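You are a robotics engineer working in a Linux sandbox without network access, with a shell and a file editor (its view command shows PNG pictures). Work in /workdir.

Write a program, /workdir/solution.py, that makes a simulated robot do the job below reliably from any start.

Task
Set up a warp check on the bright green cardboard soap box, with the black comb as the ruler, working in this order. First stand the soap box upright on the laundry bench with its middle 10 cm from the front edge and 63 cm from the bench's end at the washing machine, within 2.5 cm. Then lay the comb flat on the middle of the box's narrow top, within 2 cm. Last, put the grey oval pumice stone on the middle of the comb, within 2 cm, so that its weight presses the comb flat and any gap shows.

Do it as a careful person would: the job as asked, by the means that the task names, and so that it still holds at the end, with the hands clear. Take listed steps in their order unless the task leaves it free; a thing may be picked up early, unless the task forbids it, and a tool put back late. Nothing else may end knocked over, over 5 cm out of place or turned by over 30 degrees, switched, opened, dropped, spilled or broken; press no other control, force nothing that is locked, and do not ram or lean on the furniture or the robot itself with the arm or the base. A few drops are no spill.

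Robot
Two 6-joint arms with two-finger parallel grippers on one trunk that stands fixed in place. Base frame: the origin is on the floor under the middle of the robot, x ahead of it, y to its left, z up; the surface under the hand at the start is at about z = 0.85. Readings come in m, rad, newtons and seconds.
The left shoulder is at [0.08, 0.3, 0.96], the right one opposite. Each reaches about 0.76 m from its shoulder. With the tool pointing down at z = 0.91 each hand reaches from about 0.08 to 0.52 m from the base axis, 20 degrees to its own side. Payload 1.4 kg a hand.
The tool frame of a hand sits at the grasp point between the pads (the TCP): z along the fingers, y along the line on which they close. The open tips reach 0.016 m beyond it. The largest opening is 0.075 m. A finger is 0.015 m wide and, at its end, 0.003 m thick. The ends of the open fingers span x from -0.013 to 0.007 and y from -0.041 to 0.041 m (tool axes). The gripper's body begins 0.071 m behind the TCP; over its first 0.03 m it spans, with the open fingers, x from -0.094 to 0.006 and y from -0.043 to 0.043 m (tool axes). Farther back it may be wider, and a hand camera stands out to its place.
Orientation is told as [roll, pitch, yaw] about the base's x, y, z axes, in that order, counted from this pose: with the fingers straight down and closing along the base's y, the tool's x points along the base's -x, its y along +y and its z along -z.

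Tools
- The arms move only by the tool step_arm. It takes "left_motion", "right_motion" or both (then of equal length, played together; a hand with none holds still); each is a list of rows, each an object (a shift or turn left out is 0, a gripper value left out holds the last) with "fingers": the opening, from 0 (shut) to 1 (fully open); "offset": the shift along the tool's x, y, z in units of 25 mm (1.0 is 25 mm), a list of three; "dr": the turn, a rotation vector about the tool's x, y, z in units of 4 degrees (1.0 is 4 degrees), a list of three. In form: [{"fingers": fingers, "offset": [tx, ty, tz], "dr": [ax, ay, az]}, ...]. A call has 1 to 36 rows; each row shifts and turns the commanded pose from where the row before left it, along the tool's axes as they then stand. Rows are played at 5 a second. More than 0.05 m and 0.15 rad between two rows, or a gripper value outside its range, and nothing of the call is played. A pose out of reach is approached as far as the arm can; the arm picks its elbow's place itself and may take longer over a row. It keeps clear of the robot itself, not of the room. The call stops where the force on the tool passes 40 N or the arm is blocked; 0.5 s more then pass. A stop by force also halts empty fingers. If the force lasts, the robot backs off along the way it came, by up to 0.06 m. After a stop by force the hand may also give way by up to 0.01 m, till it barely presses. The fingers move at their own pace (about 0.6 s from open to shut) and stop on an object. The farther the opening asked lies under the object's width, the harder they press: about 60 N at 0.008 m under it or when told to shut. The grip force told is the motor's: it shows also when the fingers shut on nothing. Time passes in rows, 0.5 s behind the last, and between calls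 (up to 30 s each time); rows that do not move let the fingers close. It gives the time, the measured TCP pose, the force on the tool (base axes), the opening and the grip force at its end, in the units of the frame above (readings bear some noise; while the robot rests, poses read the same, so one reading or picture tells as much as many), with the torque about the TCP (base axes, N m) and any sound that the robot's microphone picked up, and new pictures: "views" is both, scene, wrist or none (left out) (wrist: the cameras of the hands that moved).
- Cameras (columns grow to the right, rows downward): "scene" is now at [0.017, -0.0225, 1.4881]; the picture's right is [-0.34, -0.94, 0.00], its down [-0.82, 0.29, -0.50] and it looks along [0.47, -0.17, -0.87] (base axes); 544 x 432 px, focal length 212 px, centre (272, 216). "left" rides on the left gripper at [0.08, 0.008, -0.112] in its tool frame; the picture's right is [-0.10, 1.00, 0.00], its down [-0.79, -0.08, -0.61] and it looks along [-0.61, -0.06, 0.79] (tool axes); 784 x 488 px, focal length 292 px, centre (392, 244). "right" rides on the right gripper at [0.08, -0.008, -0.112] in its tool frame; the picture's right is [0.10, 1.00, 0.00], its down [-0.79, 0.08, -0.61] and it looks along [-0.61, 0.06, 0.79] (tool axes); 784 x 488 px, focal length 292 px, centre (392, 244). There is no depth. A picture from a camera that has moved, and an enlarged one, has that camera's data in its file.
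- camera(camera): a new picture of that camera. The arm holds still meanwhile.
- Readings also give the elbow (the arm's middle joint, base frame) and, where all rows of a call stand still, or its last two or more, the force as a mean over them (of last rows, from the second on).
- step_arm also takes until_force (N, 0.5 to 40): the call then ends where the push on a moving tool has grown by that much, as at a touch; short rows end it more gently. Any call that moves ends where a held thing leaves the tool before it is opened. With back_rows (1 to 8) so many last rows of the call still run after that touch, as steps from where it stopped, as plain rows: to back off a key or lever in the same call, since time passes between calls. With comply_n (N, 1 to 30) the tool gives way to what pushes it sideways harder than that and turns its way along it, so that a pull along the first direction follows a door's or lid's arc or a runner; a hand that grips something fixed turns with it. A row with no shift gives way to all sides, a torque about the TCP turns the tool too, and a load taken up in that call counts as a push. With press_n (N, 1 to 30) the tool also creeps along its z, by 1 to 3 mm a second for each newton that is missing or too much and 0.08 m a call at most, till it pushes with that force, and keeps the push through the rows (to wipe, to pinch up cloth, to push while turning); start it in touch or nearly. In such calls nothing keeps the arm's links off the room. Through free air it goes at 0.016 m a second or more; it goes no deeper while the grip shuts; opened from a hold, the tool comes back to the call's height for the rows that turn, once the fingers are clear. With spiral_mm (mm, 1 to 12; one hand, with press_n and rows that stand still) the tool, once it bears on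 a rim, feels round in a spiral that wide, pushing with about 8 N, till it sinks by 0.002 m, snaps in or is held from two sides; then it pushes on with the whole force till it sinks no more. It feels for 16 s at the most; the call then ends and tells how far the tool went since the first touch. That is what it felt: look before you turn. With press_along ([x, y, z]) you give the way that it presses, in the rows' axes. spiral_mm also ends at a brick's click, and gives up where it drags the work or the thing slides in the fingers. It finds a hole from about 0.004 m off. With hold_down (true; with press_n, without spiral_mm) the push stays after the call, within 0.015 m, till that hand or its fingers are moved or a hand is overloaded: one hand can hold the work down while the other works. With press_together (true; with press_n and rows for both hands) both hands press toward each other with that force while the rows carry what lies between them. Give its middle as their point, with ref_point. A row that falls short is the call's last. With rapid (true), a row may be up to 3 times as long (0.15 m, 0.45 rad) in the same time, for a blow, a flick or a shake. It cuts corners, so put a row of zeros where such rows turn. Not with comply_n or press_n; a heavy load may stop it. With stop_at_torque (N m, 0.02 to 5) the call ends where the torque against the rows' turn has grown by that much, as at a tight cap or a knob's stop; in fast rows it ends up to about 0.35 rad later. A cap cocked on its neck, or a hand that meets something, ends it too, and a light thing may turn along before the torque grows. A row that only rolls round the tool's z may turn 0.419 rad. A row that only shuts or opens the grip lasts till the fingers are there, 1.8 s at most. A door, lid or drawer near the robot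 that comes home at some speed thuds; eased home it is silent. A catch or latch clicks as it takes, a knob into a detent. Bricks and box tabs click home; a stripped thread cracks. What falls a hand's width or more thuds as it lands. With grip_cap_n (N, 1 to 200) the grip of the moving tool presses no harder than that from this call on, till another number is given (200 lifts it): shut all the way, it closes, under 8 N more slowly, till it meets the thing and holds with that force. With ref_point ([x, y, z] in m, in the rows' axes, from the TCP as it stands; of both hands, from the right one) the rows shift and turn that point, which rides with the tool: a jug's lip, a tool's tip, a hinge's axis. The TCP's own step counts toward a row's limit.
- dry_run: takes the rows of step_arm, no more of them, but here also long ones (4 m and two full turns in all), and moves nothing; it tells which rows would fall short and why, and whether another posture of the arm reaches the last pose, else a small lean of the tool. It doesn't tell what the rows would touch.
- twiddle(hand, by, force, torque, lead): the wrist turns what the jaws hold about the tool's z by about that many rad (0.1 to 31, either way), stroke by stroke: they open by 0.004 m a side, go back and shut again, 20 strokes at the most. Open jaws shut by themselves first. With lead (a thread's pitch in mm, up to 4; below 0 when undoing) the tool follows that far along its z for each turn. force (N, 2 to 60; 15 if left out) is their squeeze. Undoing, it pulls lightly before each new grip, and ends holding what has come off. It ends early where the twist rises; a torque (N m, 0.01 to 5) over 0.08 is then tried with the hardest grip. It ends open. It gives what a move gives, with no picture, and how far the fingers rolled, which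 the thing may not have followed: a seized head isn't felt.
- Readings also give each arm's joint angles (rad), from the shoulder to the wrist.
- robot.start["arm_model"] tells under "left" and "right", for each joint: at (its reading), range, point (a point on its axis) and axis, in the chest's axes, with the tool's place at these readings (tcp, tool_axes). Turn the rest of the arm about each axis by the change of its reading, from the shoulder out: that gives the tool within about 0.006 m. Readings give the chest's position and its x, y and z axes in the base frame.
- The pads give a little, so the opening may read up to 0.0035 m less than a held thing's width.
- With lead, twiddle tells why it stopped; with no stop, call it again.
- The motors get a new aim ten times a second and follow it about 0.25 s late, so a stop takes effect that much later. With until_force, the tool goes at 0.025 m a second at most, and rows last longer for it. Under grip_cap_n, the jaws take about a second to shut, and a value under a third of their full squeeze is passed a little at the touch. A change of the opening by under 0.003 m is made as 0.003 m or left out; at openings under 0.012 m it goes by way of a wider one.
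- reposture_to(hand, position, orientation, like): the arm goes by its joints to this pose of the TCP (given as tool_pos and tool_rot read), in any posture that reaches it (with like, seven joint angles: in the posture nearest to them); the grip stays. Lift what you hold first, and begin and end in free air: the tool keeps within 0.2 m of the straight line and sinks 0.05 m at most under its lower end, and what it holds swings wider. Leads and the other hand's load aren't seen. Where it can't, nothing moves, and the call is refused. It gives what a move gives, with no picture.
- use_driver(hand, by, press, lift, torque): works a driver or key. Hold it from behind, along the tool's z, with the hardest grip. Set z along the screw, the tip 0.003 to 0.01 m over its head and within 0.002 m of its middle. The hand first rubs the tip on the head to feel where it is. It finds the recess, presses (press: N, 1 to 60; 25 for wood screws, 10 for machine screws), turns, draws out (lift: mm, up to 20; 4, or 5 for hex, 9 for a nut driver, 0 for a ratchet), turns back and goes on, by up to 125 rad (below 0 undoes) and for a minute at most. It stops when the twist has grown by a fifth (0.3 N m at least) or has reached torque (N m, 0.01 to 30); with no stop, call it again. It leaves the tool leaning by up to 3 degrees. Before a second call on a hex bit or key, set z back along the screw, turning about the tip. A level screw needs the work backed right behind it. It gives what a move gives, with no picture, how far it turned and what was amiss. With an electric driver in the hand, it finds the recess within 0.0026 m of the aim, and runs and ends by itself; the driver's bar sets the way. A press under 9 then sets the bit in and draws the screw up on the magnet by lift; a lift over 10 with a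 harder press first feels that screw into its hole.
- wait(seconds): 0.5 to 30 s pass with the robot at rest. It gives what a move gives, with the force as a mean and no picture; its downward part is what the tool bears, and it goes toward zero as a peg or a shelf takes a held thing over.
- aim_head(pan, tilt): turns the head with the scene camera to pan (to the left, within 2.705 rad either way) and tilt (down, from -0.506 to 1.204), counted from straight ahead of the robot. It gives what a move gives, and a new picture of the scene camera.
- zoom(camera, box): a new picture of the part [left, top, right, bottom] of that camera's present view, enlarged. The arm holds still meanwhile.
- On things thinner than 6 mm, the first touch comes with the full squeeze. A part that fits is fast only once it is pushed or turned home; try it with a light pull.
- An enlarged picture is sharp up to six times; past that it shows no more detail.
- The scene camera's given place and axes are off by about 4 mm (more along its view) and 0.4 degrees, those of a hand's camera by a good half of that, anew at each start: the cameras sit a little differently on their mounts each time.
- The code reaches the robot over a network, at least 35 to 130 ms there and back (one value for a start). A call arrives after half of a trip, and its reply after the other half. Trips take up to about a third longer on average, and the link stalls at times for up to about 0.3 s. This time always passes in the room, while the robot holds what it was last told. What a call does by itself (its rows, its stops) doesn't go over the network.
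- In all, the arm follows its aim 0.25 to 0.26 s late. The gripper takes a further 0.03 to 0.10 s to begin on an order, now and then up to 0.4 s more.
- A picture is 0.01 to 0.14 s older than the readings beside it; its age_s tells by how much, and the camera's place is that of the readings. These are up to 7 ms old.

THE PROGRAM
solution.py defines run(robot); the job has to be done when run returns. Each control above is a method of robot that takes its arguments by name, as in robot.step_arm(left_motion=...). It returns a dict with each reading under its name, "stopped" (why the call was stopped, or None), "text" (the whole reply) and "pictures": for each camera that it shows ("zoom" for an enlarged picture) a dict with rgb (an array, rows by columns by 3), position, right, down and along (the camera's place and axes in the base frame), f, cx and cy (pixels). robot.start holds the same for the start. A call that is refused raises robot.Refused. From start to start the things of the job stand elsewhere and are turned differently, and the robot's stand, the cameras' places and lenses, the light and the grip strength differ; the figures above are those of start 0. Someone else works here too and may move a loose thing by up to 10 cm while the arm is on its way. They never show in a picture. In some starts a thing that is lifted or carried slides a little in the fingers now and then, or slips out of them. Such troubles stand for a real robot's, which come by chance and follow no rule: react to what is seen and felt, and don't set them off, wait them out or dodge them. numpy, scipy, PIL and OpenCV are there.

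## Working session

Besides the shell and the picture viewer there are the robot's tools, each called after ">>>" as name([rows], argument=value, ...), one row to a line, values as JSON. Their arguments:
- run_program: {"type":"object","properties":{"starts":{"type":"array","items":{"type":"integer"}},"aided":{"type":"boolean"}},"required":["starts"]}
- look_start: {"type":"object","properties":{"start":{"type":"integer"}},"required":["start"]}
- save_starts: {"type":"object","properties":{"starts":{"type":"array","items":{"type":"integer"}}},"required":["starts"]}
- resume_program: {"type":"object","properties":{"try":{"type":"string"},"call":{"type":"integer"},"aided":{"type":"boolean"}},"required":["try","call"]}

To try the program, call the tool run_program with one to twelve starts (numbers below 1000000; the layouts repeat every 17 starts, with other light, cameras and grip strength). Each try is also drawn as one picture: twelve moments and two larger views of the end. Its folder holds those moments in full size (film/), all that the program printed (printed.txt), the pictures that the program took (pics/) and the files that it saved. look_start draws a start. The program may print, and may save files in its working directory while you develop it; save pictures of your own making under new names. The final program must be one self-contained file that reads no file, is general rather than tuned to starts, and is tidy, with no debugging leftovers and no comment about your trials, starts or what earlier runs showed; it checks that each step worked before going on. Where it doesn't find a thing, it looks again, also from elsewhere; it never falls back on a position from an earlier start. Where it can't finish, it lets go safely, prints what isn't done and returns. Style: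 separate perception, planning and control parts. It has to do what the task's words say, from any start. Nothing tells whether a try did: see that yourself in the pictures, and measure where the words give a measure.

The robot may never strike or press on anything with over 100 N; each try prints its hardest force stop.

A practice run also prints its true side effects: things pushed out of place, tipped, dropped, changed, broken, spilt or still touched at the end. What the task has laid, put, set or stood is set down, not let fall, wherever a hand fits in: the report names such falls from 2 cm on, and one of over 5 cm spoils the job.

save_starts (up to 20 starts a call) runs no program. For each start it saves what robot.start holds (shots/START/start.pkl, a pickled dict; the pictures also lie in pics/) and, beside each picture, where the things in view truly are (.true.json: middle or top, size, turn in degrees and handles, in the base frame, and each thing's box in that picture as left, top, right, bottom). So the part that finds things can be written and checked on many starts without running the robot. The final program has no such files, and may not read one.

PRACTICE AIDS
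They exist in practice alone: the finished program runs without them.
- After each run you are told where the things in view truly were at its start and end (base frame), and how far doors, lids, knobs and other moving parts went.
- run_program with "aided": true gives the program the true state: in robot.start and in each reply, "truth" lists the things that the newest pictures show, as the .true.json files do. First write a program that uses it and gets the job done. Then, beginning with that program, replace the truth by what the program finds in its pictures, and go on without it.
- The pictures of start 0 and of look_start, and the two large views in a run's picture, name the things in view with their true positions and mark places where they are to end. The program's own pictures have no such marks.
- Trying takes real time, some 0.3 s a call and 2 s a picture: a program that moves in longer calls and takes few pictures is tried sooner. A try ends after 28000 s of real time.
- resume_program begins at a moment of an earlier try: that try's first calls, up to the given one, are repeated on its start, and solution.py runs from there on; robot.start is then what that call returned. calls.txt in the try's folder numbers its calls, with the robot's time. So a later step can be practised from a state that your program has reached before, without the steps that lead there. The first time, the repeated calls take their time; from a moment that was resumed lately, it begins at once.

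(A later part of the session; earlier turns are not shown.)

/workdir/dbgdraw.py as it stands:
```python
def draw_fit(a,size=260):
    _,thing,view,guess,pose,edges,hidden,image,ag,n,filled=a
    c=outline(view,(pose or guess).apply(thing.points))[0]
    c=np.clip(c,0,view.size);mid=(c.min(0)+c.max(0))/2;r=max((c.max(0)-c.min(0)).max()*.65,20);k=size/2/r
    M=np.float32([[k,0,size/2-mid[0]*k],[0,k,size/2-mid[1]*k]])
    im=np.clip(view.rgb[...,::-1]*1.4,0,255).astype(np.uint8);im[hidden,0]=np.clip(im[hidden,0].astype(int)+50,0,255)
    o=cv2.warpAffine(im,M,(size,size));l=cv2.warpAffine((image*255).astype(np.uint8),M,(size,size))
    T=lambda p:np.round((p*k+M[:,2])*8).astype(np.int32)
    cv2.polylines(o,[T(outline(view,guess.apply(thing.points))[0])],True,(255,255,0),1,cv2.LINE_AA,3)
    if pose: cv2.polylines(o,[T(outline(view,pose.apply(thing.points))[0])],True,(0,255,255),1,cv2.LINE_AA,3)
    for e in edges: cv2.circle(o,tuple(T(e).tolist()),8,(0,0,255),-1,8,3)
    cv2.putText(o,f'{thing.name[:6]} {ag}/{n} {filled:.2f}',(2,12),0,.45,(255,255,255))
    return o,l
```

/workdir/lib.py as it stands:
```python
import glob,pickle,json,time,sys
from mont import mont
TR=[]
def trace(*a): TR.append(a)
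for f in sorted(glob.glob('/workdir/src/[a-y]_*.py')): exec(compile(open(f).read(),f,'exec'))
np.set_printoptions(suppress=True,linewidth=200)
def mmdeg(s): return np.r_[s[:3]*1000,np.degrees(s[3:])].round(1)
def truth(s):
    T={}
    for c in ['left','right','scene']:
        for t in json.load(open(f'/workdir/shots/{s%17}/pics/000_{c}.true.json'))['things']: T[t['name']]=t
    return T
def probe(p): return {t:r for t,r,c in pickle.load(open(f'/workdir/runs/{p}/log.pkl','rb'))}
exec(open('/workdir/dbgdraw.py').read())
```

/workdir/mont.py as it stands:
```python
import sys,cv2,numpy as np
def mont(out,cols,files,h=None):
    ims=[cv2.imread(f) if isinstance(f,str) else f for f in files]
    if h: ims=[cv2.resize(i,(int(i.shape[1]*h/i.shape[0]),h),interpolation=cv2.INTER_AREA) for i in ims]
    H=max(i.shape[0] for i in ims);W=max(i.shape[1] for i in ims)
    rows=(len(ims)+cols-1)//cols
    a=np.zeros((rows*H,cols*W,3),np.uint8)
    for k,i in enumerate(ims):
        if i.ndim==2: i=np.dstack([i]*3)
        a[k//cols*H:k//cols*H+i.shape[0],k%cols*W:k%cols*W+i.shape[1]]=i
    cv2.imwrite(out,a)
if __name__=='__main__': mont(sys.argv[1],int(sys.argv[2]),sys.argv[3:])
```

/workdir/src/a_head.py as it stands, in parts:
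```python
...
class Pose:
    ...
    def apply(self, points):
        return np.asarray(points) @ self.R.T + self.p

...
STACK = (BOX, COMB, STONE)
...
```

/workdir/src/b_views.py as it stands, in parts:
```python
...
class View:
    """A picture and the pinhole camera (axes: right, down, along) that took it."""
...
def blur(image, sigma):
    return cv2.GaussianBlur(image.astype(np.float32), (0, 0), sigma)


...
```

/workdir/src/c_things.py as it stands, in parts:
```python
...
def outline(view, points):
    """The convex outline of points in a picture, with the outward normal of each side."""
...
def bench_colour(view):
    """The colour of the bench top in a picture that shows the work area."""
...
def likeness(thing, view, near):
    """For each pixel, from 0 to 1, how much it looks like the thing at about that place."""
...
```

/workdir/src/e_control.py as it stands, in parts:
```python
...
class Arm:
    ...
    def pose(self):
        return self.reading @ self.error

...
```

```bash
cd /workdir && sed -n '9,400p' runs/006_start0/log.txt | cut -c1-170
```

```text
   see l err 3.1 -0.8 -1.3 / 0.4 0.7 -3.0 shift [-0.5 -1.1 -0.9] (386, 354) 
search pumice stone [0.83]
   fit#0 pumice stone f1266 3.2 -0.0 0.0 / 0.0 0.0 -0.7 120/120 0.89
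search comb [0.76]
   fit#1 comb f1270 5.7 -0.5 0.0 / 0.0 0.0 0.1 115/120 0.94
search soap box [0.89]
   fit#2 soap box f1266 -0.2 -0.7 0.0 / 0.0 0.0 0.0 117/120 0.95
WORLD pumi [0.43, 0.1215, 0.864] y-0.7 miss inf; comb [0.5431, -0.2222, 0.852] y0.1 miss inf; soap [0.5454, 0.0182, 0.879] y0.0 miss 188.5; 10
MOVE right soap box tilt 42 to [0.451, -0.145, 0.879] y-0.0 merit -0.7
  play r t34.8 n28 at [0.4914, 0.0184, 0.9715] lag -2.0 0.2 5.7 / 0.5 0.1 0.3 F[-0.6, -1.5, 0.6] w0.0641 g0.0 
   see r err 1.7 -2.3 -4.7 / -3.7 0.6 2.5 shift None (316, 282) 
   fit#3 soap box f292 0.8 0.2 0.0 / 0.0 0.0 0.3 118/120 0.94
  play r t37.3 n7 at [0.5105, 0.0163, 0.9331] lag -3.7 -1.6 3.0 / -0.2 0.2 -0.2 F[-4.8, -4.1, -1.1] w0.0641 g0.1 
   see r err 1.3 -1.9 -4.4 / -3.7 0.7 2.5 shift [-2.2  2.4  1.3] (307, 267) 
   fit#4 soap box f292 0.1 -0.6 0.0 / 0.0 0.0 -0.9 120/120 0.95
  play r t39.2 n4 at [0.5133, 0.0195, 0.936] lag -2.6 -0.3 3.3 / -0.1 0.0 0.2 F[-4.4, -3.8, -2.3] w0.0641 g0.1 
  play r t41.4 n8 at [0.5419, 0.0186, 0.8924] lag -3.0 0.5 3.9 / 0.1 -0.1 -0.1 F[-6.1, -4.3, -0.7] w0.0641 g0.1 
   see r err 1.2 -1.9 -5.0 / -3.7 0.7 2.5 shift None (132, 125) 
   fit#5 soap box f292 0.1 -0.3 0.0 / 0.0 0.0 -0.4 116/116 0.94
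  play r t43.2 n4 at [0.5441, 0.0192, 0.8894] lag -1.2 1.9 7.6 / 0.3 -0.4 -0.1 F[-3.0, -2.2, 0.7] w0.0641 g0.0 
  play r t44.6 n4 at [0.5433, 0.0182, 0.8836] lag -0.2 2.2 5.4 / 0.5 -0.7 -0.3 F[0.8, 2.6, 1.1] w0.0641 g0.1 
  play r t46.0 n4 at [0.5418, 0.0167, 0.8825] lag -0.6 1.2 2.1 / 0.3 -0.3 -0.2 F[-3.8, -2.9, -0.3] w0.0641 g0.0 
  play r t47.4 n4 at [0.5415, 0.0169, 0.8839] lag -1.4 0.3 0.3 / 0.0 0.0 -0.2 F[-4.8, -3.1, -0.6] w0.0641 g0.0 
  play r t51.5 n7 at [0.5419, 0.0173, 0.8843] lag -1.0 0.7 0.7 / 0.3 0.0 -0.1 F[-0.2, -1.0, -0.9] w0.0339 g12.9 
   see r err 1.2 -2.3 -5.4 / -3.6 0.7 2.5 shift None (106, 100) 
   fit#6 soap box f292 0.1 -0.8 0.0 / 0.0 -0.0 -1.3 73/73 0.95
 GRASP off -0.4 -0.8 -1.9 / -0.0 0.4 0.1 fit -0.1 -0.8 0.1 / 0.9 0.0 1.0
   fit#7 soap box f292 1.3 0.5 -1.1 / -0.1 0.2 0.6 75/75 0.96
 HELD -0.2 0.5 1.7 / -0.3 0.2 -0.5
  play r t54.5 n10 at [0.4777, -0.0823, 0.89] lag -5.3 0.1 -11.9 / -1.2 2.2 -0.5 F[3.1, 4.0, -2.2] w0.0339 g12.0 
   see r err 1.3 -1.5 -4.2 / -3.4 0.9 2.6 shift None (119, 113) 
   fit#8 soap box f292 1.2 0.6 -1.6 / -0.1 -0.2 1.0 74/75 0.96
 HELD 0.0 0.7 2.0 / -0.6 -0.2 -0.8
  play r t56.9 n7 at [0.4402, -0.146, 0.8933] lag -4.9 -1.0 -10.1 / -0.9 2.2 -0.4 F[4.2, 1.9, -2.0] w0.0339 g12.4 
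   see r err 1.4 -0.9 -3.4 / -3.2 0.9 2.5 shift None (134, 126) 
   fit#9 soap box f292 0.1 0.2 0.1 / 0.1 -0.2 0.4 74/75 0.96
 HELD -0.2 0.2 0.0 / -0.4 -0.2 -0.2
  play r t58.7 n4 at [0.4445, -0.1449, 0.897] lag -5.6 -1.0 -10.4 / -0.8 2.2 -0.1 F[4.3, 3.0, -1.4] w0.0339 g11.8 
  play r t60.3 n4 at [0.4449, -0.1448, 0.894] lag -5.9 -0.8 -6.7 / -0.4 1.8 0.2 F[1.1, 1.1, 1.1] w0.0339 g12.4 
   see r err 1.6 -0.8 -3.4 / -3.2 0.8 2.5 shift None (106, 98) 
   fit#10 soap box f292 0.1 0.1 0.2 / -0.0 0.3 0.1 74/75 0.96
 HELD -0.2 0.1 -0.0 / -0.1 0.3 -0.1
  play r t62.0 n4 at [0.4462, -0.1444, 0.8899] lag -4.7 0.0 -2.0 / -0.2 1.4 0.5 F[-0.6, 0.2, 0.3] w0.0339 g12.2 
  play r t63.5 n4 at [0.4446, -0.1458, 0.8838] lag -5.1 -0.6 -3.3 / -0.3 1.2 0.4 F[-1.7, -1.0, -1.0] w0.0339 g12.3 
  play r t64.9 n4 at [0.4448, -0.1464, 0.8839] lag -5.2 -1.8 -4.5 / -0.4 1.1 0.2 F[-1.8, -0.1, -0.9] w0.0339 g12.3 
  play r t66.3 n4 at [0.4443, -0.1455, 0.8836] lag -5.8 -2.2 -6.1 / -0.5 1.1 0.2 F[-3.2, -1.9, -1.5] w0.0339 g11.9 
 RELEASE off -0.6 -0.4 -1.5 / -0.1 0.0 -0.0
  play r t67.5 n3 at [0.4464, -0.145, 0.8858] lag -3.8 -1.7 -3.9 / -0.3 0.7 0.1 F[-2.0, -1.2, -0.8] w0.0458 g0.0 
  play r t70.1 n10 at [0.4135, -0.1453, 0.9325] lag -1.0 -0.4 -6.3 / -0.3 0.8 0.4 F[-0.1, 0.4, -2.2] w0.0458 g0.0 
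  play r t74.9 n21 at [0.0852, -0.5194, 0.9847] lag -1.3 -1.0 -0.3 / -0.2 0.2 -0.2 F[0.6, 0.5, -1.0] w0.0458 g0.2 
   fit#11 pumice stone f339 1.4 0.9 0.0 / 0.0 0.0 2.4 120/120 0.81
   fit#12 pumice stone f1266 0.0 0.1 0.0 / 0.0 0.0 -0.1 119/120 0.88
   fit#13 comb f339 0.6 0.2 0.0 / 0.0 0.0 -0.1 118/120 0.77
   fit#14 comb f1270 0.1 0.0 0.0 / 0.0 0.0 -0.1 114/120 0.94
   fit#15 soap box f339 -2.4 -3.4 0.0 / 0.0 0.0 -2.8 90/120 0.79
WORLD pumi [0.4301, 0.1216, 0.864] y-0.8 miss inf; comb [0.5432, -0.2222, 0.852] y-0.0 miss inf; soap [0.4486, -0.1484, 0.879] y-2.8 miss 4.1; 10
MOVE right comb tilt 22 to [0.4486, -0.1484, 0.91] y-2.8 merit 0.0
  play r t80.7 n22 at [0.504, -0.2182, 0.9157] lag -2.5 3.9 3.0 / 0.3 0.2 0.0 F[-5.5, -0.8, -1.3] w0.0499 g0.0 
   see r err 1.0 0.9 -1.6 / -1.9 1.0 3.1 shift None (294, 276) 
   fit#16 comb f292 0.4 4.4 0.0 / 0.0 0.0 -0.3 73/120 0.82
  play r t83.2 n7 at [0.5252, -0.219, 0.882] lag -2.4 2.6 2.3 / 0.7 0.1 -0.1 F[-8.7, -0.9, -0.7] w0.0499 g0.1 
   see r err 1.0 0.7 -1.4 / -1.9 1.0 3.1 shift None (191, 177) 
   fit#17 comb f292 -0.7 3.6 0.0 / 0.0 0.0 0.0 30/120 0.73
   fit#18 comb f1266 -0.0 7.2 0.0 / 0.0 0.0 0.6 19/43 0.79
PRINT Trying again: the comb is no longer where it was.
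  play r t88.9 n23 at [0.0867, -0.5209, 0.9849] lag 0.2 -2.5 -0.1 / -0.2 0.1 -0.0 F[0.0, -0.2, -0.3] w0.0499 g0.0 
   fit#19 pumice stone f339 1.4 0.5 0.0 / 0.0 0.0 0.7 118/120 0.81
   fit#20 pumice stone f1266 -0.2 -0.1 0.0 / 0.0 0.0 0.1 120/120 0.88
   fit#21 comb f339 -16.6 4.8 0.0 / 0.0 0.0 0.6 42/106 0.48
   fit#22 comb f1266 -4.7 4.1 0.0 / 0.0 0.0 0.1 26/120 0.48
search comb [0.77]
   fit#23 comb f1252 7.3 -0.5 0.0 / 0.0 0.0 0.4 100/120 0.96
   fit#24 soap box f339 -0.1 0.1 0.0 / 0.0 0.0 0.2 90/120 0.80
WORLD pumi [0.4299, 0.1215, 0.864] y-0.7 miss inf; comb [0.4461, -0.2136, 0.852] y0.4 miss inf; soap [0.4486, -0.1482, 0.879] y-2.6 miss 4.0; 10
MOVE right comb tilt 36 to [0.4486, -0.1482, 0.91] y-2.6 merit -2.8
  play r t94.7 n19 at [0.3495, -0.2129, 0.916] lag 1.8 1.4 4.0 / 0.3 -0.7 -0.3 F[-0.2, -0.3, 1.7] w0.0499 g0.1 
   see r err 2.1 -0.8 -1.8 / -2.8 0.7 2.6 shift None (258, 198) 
   fit#25 comb f292 1.0 -0.4 0.0 / 0.0 0.0 -0.2 107/120 0.91
  play r t97.2 n7 at [0.3655, -0.2156, 0.8811] lag 0.5 0.1 3.2 / 0.3 -0.8 -0.1 F[-0.4, 1.9, 1.3] w0.0499 g0.0 
   see r err 2.1 -0.8 -1.8 / -2.8 0.7 2.6 shift None (102, 48) FAILED
   fit#26 comb f292 -0.7 -0.1 0.0 / 0.0 0.0 0.1 111/120 0.87
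  play r t99.1 n5 at [0.3709, -0.2157, 0.868] lag -3.9 -1.1 -1.2 / 0.1 0.5 -0.2 F[-3.5, -0.1, 0.6] w0.0499 g0.1 
   see r err 5.4 -0.9 -2.4 / -3.0 2.9 2.1 shift None (83, 46) 
   fit#27 comb f292 3.4 0.3 0.0 / 0.0 0.0 -0.1 70/120 0.80
   fit#28 comb f1252 -3.2 3.1 0.0 / 0.0 0.0 -2.4 18/18 0.95
  play r t101.2 n5 at [0.3799, -0.2127, 0.8675] lag 0.4 0.5 -0.4 / 0.2 0.4 -0.3 F[2.9, 1.0, 0.9] w0.0499 g0.1 
  play r t102.6 n4 at [0.3768, -0.2141, 0.8675] lag 1.8 0.8 0.7 / 0.4 0.0 -0.2 F[3.1, 1.1, 0.0] w0.0499 g0.2 
  play r t104.0 n4 at [0.3764, -0.2138, 0.8673] lag 2.7 1.5 1.6 / 0.4 -0.4 -0.1 F[2.5, 0.6, 1.4] w0.0499 g0.3 
  play r t105.5 n4 at [0.3763, -0.2139, 0.8672] lag 3.6 2.0 2.4 / 0.3 -0.9 -0.0 F[3.1, 0.8, 0.8] w0.0499 g0.1 
  play r t108.9 n7 at [0.3759, -0.2154, 0.8671] lag 3.2 0.5 2.3 / 0.1 -0.9 -0.2 F[-0.1, 0.3, -0.2] w0.0331 g16.2 
   see r err 5.6 -0.8 -2.1 / -3.2 2.9 1.9 shift None (62, 27) FAILED
   fit#29 comb f292 3.6 -3.1 0.0 / -0.0 0.0 -2.5 54/74 0.79
 GRASP off 0.5 -1.0 0.7 / -0.3 -0.4 -0.1 fit -2.9 -3.2 2.2 / 1.5 0.0 2.0
   fit#30 comb f292 2.1 2.9 -5.5 / -2.6 3.0 2.0 76/79 0.89
 HELD 1.6 3.0 5.7 / 0.9 3.0 -3.2
  play r t110.8 n5 at [0.3733, -0.2159, 0.8806] lag -2.5 -0.5 -4.5 / -0.2 0.6 0.1 F[-0.3, 0.9, -2.9] w0.0331 g15.8 
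   see r err 6.3 -1.5 -3.2 / -3.1 1.7 1.5 shift None (97, 50) 
   fit#31 comb f292 2.0 2.1 -4.7 / -2.3 2.8 1.7 77/79 0.89
 HELD 1.2 2.1 4.9 / 0.8 2.8 -2.7
   fit#32 soap box f292 3.4 -0.3 0.0 / 0.0 0.0 4.1 56/59 0.93
 SUPPORT soap box 3.4 -0.3 0.0 / 0.0 0.0 4.1
  play r t113.8 n10 at [0.3691, -0.1457, 0.944] lag -2.6 -0.6 -0.2 / 0.2 0.0 0.8 F[-1.6, -1.8, -1.3] w0.0331 g16.1 
   see r err 2.9 -3.0 -2.8 / -3.3 0.5 2.3 shift None (377, 319) 
   fit#33 comb f292 1.8 0.5 -3.5 / 0.7 2.8 0.3 80/80 0.89
 HELD 0.9 0.4 3.9 / -0.6 2.8 0.3
  play r t115.8 n4 at [0.3703, -0.1449, 0.9408] lag -1.4 -0.2 2.6 / 0.1 0.4 0.5 F[0.7, -1.8, 1.3] w0.0331 g15.9 
  play r t117.2 n4 at [0.3708, -0.1446, 0.9376] lag 0.3 0.4 2.4 / 0.2 0.3 0.3 F[0.6, 0.7, 1.8] w0.0331 g16.1 
  play r t118.6 n4 at [0.3688, -0.1454, 0.9311] lag 0.0 0.1 2.7 / 0.3 0.1 0.0 F[1.0, 0.5, 1.6] w0.0331 g15.9 
   see r err 3.0 -3.2 -2.9 / -3.4 0.7 2.2 shift None (319, 265) 
   fit#34 comb f292 1.8 0.4 -0.5 / -0.3 -0.1 -0.0 81/81 0.89
 HELD -0.9 0.5 1.6 / 0.2 -0.1 -0.2
  play r t120.5 n4 at [0.3677, -0.1455, 0.9267] lag 0.4 0.2 2.9 / 0.1 -0.2 -0.1 F[0.1, -1.2, 1.6] w0.0331 g15.4 
 RELEASE off 0.4 -0.1 0.6 / -0.2 -0.3 -0.2
  play r t121.9 n3 at [0.3681, -0.1455, 0.9266] lag 0.8 0.2 2.8 / 0.2 -0.3 -0.1 F[0.7, -0.6, 2.0] w0.0461 g0.0 
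  play r t123.8 n6 at [0.3556, -0.1463, 0.9399] lag -1.3 -1.2 -5.2 / -0.5 0.9 0.3 F[0.5, -1.1, -1.3] w0.0461 g0.0 
  play r t128.4 n20 at [0.0864, -0.5186, 0.9812] lag -0.1 -0.2 -3.8 / -0.2 0.2 -0.3 F[1.3, 2.2, -1.8] w0.0461 g0.0 
   fit#35 pumice stone f339 1.7 1.6 0.0 / 0.0 0.0 4.7 101/120 0.80
   fit#36 pumice stone f1266 0.1 -0.0 0.0 / 0.0 0.0 0.4 120/120 0.88
   fit#37 comb f339 -5.7 0.1 0.0 / 0.0 0.0 -0.0 114/120 0.71
   fit#38 comb f1212 -6.5 0.2 0.0 / 0.0 0.0 0.1 111/120 0.93
   fit#39 soap box f339 None 0/1 0.00
   fit#40 soap box f1266 -0.1 0.2 0.0 / 0.0 0.0 2.3 28/43 0.72
WORLD pumi [0.4299, 0.1215, 0.864] y-0.4 miss inf; comb [0.4421, -0.148, 0.91] y-2.5 miss 6.4; soap [0.4485, -0.148, 0.879] y-0.3 miss 3.9; 9
MOVE right pumice stone tilt 36 to [0.4421, -0.1479, 0.926] y-2.5 merit -0.9
  play r t136.3 n32 at [0.3872, 0.1232, 0.9461] lag 0.1 1.5 9.9 / 0.9 -0.6 0.0 F[-0.6, 0.2, 2.0] w0.0751 g0.0 
   see r err 2.3 -3.4 -5.6 / -3.8 0.0 2.7 shift [-2.3  2.4  1.3] (446, 408) 
   fit#41 pumice stone f292 -0.5 -0.1 0.0 / 0.0 0.0 0.4 110/120 0.85
  play r t138.9 n7 at [0.4037, 0.1211, 0.9062] lag -0.7 1.3 9.9 / 0.8 -1.1 -0.3 F[-0.4, 0.3, 1.1] w0.0751 g0.1 
   see r err 2.7 -3.9 -5.5 / -3.8 0.1 2.7 shift [-2.3  2.6  1.8] (296, 266) 
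   fit#42 pumice stone f292 -0.1 -0.5 0.0 / 0.0 0.0 -1.5 109/120 0.86
  play r t140.8 n4 at [0.4039, 0.1193, 0.9003] lag -1.1 -0.7 4.1 / -0.1 -0.7 0.5 F[-4.1, -7.1, -2.1] w0.0751 g0.1 
  play r t142.2 n4 at [0.4044, 0.1229, 0.9046] lag -1.0 0.7 2.5 / -0.1 -0.4 0.2 F[-1.0, -1.2, -0.6] w0.0751 g0.1 
  play r t144.2 n7 at [0.427, 0.1204, 0.8811] lag -0.7 0.2 8.3 / 0.5 -0.7 -0.4 F[-2.7, -3.3, 0.8] w0.0751 g0.0 
   see r err 2.3 -4.2 -5.3 / -3.7 0.2 2.8 shift [-2.4  2.7  1.5] (138, 123) 
   fit#43 pumice stone f292 0.6 0.6 0.0 / 0.0 0.0 2.1 104/120 0.83
  play r t146.2 n5 at [0.4282, 0.1212, 0.8671] lag 0.8 0.6 6.2 / 0.4 -0.5 -0.3 F[-3.9, -5.3, 0.1] w0.0751 g0.1 
  play r t147.6 n4 at [0.4275, 0.1222, 0.8675] lag 1.6 1.9 4.4 / 0.4 -0.4 -0.2 F[0.2, 1.2, 1.2] w0.0751 g0.0 
  play r t149.0 n4 at [0.4275, 0.1217, 0.8677] lag 2.5 2.6 2.9 / 0.7 -0.7 -0.1 F[-1.8, -3.4, -1.9] w0.0751 g0.2 
  play r t150.4 n4 at [0.4245, 0.1192, 0.869] lag 0.4 1.0 2.7 / 0.2 -0.4 0.1 F[-1.5, -2.8, -1.5] w0.0751 g0.0 
  play r t154.0 n7 at [0.4251, 0.1204, 0.8677] lag 1.1 2.1 1.5 / 0.6 -0.3 0.1 F[-1.5, -3.1, 0.5] w0.0508 g17.5 
   see r err 3.7 -5.0 -6.0 / -3.7 0.3 2.6 shift None (94, 73) 
   fit#44 pumice stone f292 1.5 1.8 0.0 / 0.0 -0.0 5.8 70/82 0.83
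 GRASP off -0.2 -1.3 -2.2 / -0.2 0.5 -0.0 fit -1.2 1.8 0.9 / -3.4 -0.0 -4.7
   fit#45 pumice stone f292 -1.9 -0.1 0.5 / -0.6 2.1 -0.3 68/82 0.83
 HELD 1.3 -0.2 -1.5 / 0.7 2.1 -0.1
  play r t158.3 n16 at [0.4342, -0.0783, 0.9422] lag -0.3 0.1 -4.8 / -0.6 0.7 -0.2 F[3.3, 2.5, -0.2] w0.0508 g17.6 
   see r err 1.4 -1.8 -3.3 / -3.2 0.8 2.8 shift None (283, 266) 
   fit#46 pumice stone f292 -1.3 1.2 0.9 / 4.4 1.7 2.3 73/81 0.90
 HELD 0.7 1.1 -1.6 / -4.8 2.2 0.5
   fit#47 comb f292 0.4 0.1 0.0 / 0.0 0.0 0.9 59/97 0.86
 SUPPORT comb 0.4 0.1 0.0 / 0.0 0.0 0.9
   fit#48 soap box f292 0.4 -0.4 0.0 / 0.0 0.0 -0.6 36/58 0.74
 SUPPORT soap box 0.4 -0.4 0.0 / 0.0 0.0 -0.6
  play r t161.2 n8 at [0.4369, -0.1493, 0.9406] lag -1.8 0.8 -5.6 / -0.6 0.8 0.1 F[3.1, 2.3, 0.3] w0.0508 g17.4 
   see r err 1.2 -1.1 -2.5 / -3.0 1.3 2.7 shift None (344, 325) 
   fit#49 pumice stone f292 5.7 -5.5 -2.1 / -2.8 -5.7 -12.8 79/83 0.83
 HELD -3.8 -4.2 6.0 / 9.3 -5.0 9.6
  play r t164.2 n9 at [0.4315, -0.1468, 0.9417] lag -3.1 0.3 -7.1 / -0.3 1.0 -0.3 F[0.8, 0.0, -2.2] w0.0508 g17.4 
  play r t165.6 n4 at [0.4317, -0.1472, 0.942] lag -4.3 -0.2 -8.4 / -0.2 1.4 -0.4 F[0.2, 1.0, -2.3] w0.0508 g17.6 
  play r t167.0 n4 at [0.4344, -0.1467, 0.9426] lag -2.9 -0.1 -2.1 / 0.0 1.1 -0.4 F[0.6, 0.3, -0.7] w0.0508 g17.1 
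   see r err 1.8 -1.3 -2.5 / -2.7 0.8 2.7 shift None (339, 325) 
   fit#50 pumice stone f292 1.6 0.6 -2.2 / -1.6 0.9 3.6 76/88 0.84
 HELD -0.2 0.6 2.7 / -0.6 0.8 -3.9
  play r t169.2 n5 at [0.4329, -0.1471, 0.9315] lag -1.3 -0.3 -4.0 / -0.4 1.2 0.3 F[4.9, 1.4, 0.3] w0.0508 g18.0 
  play r t170.6 n4 at [0.4318, -0.1472, 0.9321] lag -0.8 -0.5 -5.2 / -0.6 1.0 0.4 F[3.3, 0.9, 0.4] w0.0508 g17.6 
  play r t172.0 n4 at [0.4313, -0.1468, 0.9326] lag -0.8 -0.4 -6.0 / -0.5 0.7 0.3 F[3.3, 1.1, -0.7] w0.0508 g17.8 
 RELEASE off 0.0 0.1 -0.7 / 0.1 -0.2 -0.1
  play r t173.4 n3 at [0.4315, -0.1469, 0.9334] lag -0.6 -0.5 -5.1 / -0.3 0.7 0.1 F[2.7, 1.0, -0.9] w0.0638 g0.1 
  play r t175.7 n8 at [0.4068, -0.1463, 0.9666] lag -0.6 -0.1 -6.8 / -0.3 0.8 0.3 F[0.5, -1.5, -2.0] w0.0638 g0.1 
  play r t180.3 n20 at [0.0851, -0.5196, 0.9846] lag -1.4 -1.2 -0.4 / -0.2 0.2 -0.1 F[0.6, -1.8, 1.5] w0.0638 g0.1 
   fit#51 pumice stone f339 -6.8 0.9 0.0 / 0.0 0.0 2.6 104/120 0.89
   fit#52 pumice stone f1187 -7.6 -1.2 0.0 / 0.0 0.0 2.1 104/120 0.92
   fit#53 comb f339 0.8 -0.1 0.0 / 0.0 0.0 -0.1 55/61 0.66
   fit#54 comb f1212 -0.1 -0.1 0.0 / 0.0 0.0 -0.0 65/73 0.89
   fit#55 soap box f339 None 0/0 0.00
   fit#56 soap box f1266 -0.0 0.0 0.0 / 0.0 0.0 0.1 29/44 0.67
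search soap box []
WORLD pumi [0.4345, -0.1491, 0.926] y-0.4 miss inf; comb [0.442, -0.1482, 0.91] y-2.5 miss inf; 10
MOVE False
PRINT Not done: no way to move the soap box.
```

View /workdir/runs/006_start0/fits.png

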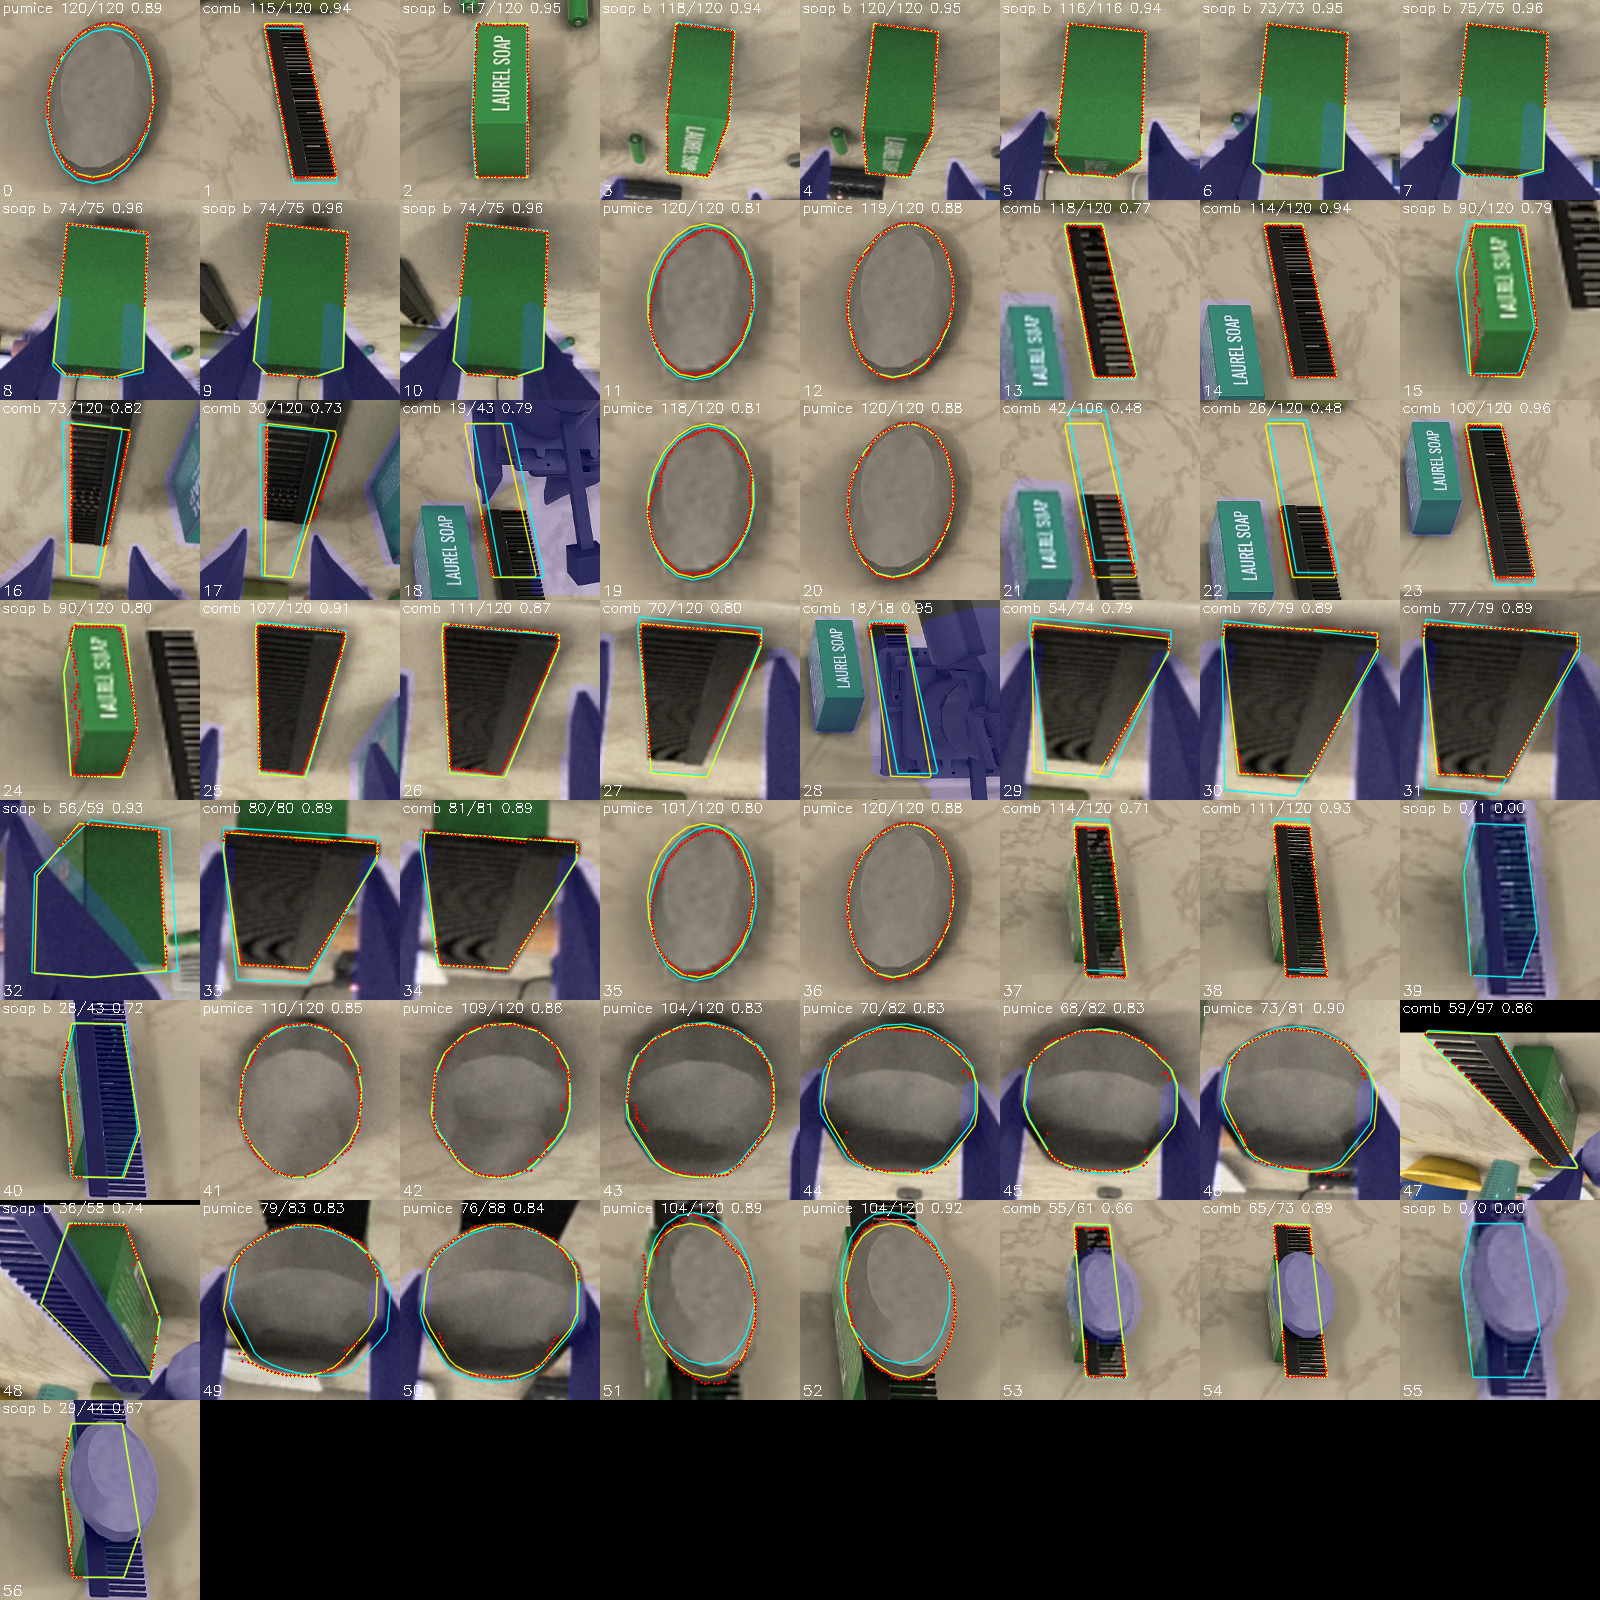

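```bash
cd /workdir
cat >> lib.py <<'EOF'
def fits(run):
    out=[];rgb=None
    for name,png,R,p,f,c,gR,gp,hid in pickle.load(open(f'/workdir/runs/{run}/fits.pkl','rb')):
        if png is not None: rgb=cv2.imdecode(png,1)
        out.append((next(t for t in STACK if t.name==name),View(rgb,Pose(R,p),f,c),Pose(gR,gp),np.unpackbits(hid)[:rgb.shape[0]*rgb.shape[1]].reshape(rgb.shape[:2])>0))
    return out
def crop(view,thing,pose,im,size=260):
    c=np.clip(outline(view,pose.apply(thing.points))[0],0,view.size);mid=(c.min(0)+c.max(0))/2;r=max((c.max(0)-c.min(0)).max()*.75,20);k=size/2/r
    return cv2.warpAffine(im,np.float32([[k,0,size/2-mid[0]*k],[0,k,size/2-mid[1]*k]]),(size,size))
EOF
cat > t10.py <<'EOF'
from lib import *
F=fits('006_start0');ims=[[],[],[]]
for k in (15,40,56,48,32,3):
    th,v,g,h=F[k]
    bal=(v.rgb+.5)/bench_colour(v);r,gg,b=np.moveaxis(blur(bal,.8),-1,0)
    ims[0].append(crop(v,th,g,np.clip(v.rgb[...,::-1]*1.4,0,255).astype(np.uint8)))
    ims[1].append(crop(v,th,g,(likeness(th,v,g.p)*255).astype(np.uint8)))
    ims[2].append(crop(v,th,g,(np.clip((gg-np.maximum(r,b))/(gg+.1)*400+40,0,255)).astype(np.uint8)))
mont('v/a.png',6,sum(ims,[]))
EOF
python3 t10.py; grep -E "WORLD|MOVE|PRINT|HELD|GRASP|SUPPORT|RELEASE|FAILED" runs/006_start1/log.txt | cut -c1-170
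```

```text
WORLD pumi [0.5393, 0.0534, 0.864] y-0.5 miss inf; comb [0.441, -0.3875, 0.852] y-0.0 miss inf; soap [0.484, -0.0729, 0.879] y-1.0 miss 129.2; 10
MOVE right soap box tilt 22 to [0.4462, -0.1964, 0.879] y0.2 merit 0.0
 GRASP off -1.7 -0.8 -3.6 / -0.0 0.7 0.1 fit 0.1 -0.4 -0.0 / 0.3 0.0 0.7
 HELD -0.3 0.4 2.0 / -0.2 -1.0 -0.5
 HELD -0.3 0.6 2.9 / -0.3 -1.2 -0.3
 HELD -0.2 0.0 -0.3 / -0.3 -0.3 -0.7
 HELD -0.0 0.2 -0.2 / 0.0 0.4 0.0
 RELEASE off -0.0 0.3 0.7 / 0.2 -0.3 -0.0
WORLD pumi [0.5393, 0.0534, 0.864] y0.1 miss inf; comb [0.441, -0.3875, 0.852] y0.0 miss inf; soap [0.4444, -0.197, 0.879] y-0.9 miss 1.8; 10
MOVE right comb tilt 22 to [0.4444, -0.197, 0.91] y-0.9 merit 0.0
 GRASP off 1.9 0.5 0.1 / -0.1 -0.3 -0.1 fit 0.2 0.3 -0.1 / 0.0 0.0 0.1
 HELD 0.3 0.2 1.7 / 2.5 0.4 -1.0
 HELD 0.5 0.0 2.1 / 2.9 0.0 -1.2
 SUPPORT soap box -0.0 0.4 0.0 / 0.0 0.0 1.7
 HELD -0.2 -0.1 0.1 / 0.3 0.3 0.0
 HELD -0.1 0.5 -0.0 / 0.0 -0.2 -0.3
 RELEASE off 0.3 0.6 -0.3 / -0.2 -0.2 0.1
WORLD pumi [0.5394, 0.0534, 0.864] y-0.1 miss inf; comb [0.4438, -0.1965, 0.91] y-1.2 miss 0.9; soap [0.4442, -0.1973, 0.879] y0.1 miss 2.2; 10
MOVE left pumice stone tilt 29 to [0.4185, -0.0165, 0.864] y0.2 merit -0.2
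 GRASP off 0.4 1.3 -1.8 / 0.3 0.3 0.2 fit -0.1 -0.9 0.1 / 0.9 -0.0 1.6
 HELD -1.6 0.6 3.4 / -0.3 -0.6 -3.0
 HELD -2.3 0.6 3.5 / 0.3 -1.6 -4.3
 HELD 0.7 0.2 -0.2 / -0.1 0.1 0.9
 HELD 0.7 -0.1 -0.9 / -0.2 0.8 -0.1
 RELEASE off -0.2 -0.3 0.7 / -0.2 -0.2 -0.2
WORLD pumi [0.4169, -0.0181, 0.864] y1.0 miss inf; comb [0.4436, -0.1964, 0.91] y-1.2 miss 1.0; soap [0.4441, -0.1973, 0.879] y0.1 miss 2.2; 10
MOVE right pumice stone tilt 22 to [0.4436, -0.1969, 0.926] y-1.2 merit 0.0
 GRASP off 0.5 -2.1 -2.5 / -0.2 0.5 -0.1 fit 0.4 0.0 -0.1 / -0.8 -0.0 -2.0
 HELD -0.2 0.0 1.2 / -0.2 0.8 -0.0
 HELD 2.4 0.1 12.2 / -0.7 -1.1 -1.7
 SUPPORT comb 0.0 0.6 0.0 / 0.0 0.0 1.1
 SUPPORT soap box 0.2 -0.1 0.0 / 0.0 0.0 -0.4
 HELD 0.0 0.1 -0.3 / 0.3 -3.7 0.9
 HELD 0.7 -0.3 0.1 / -1.8 1.6 1.6
 RELEASE off 0.3 0.0 -1.5 / -0.1 -0.3 0.1
WORLD pumi [0.4435, -0.1981, 0.926] y0.1 miss 1.4; comb [0.4437, -0.1966, 0.91] y-1.2 miss 0.8; soap [0.4442, -0.1973, 0.879] y0.1 miss 2.1; 10
PRINT Done.
```

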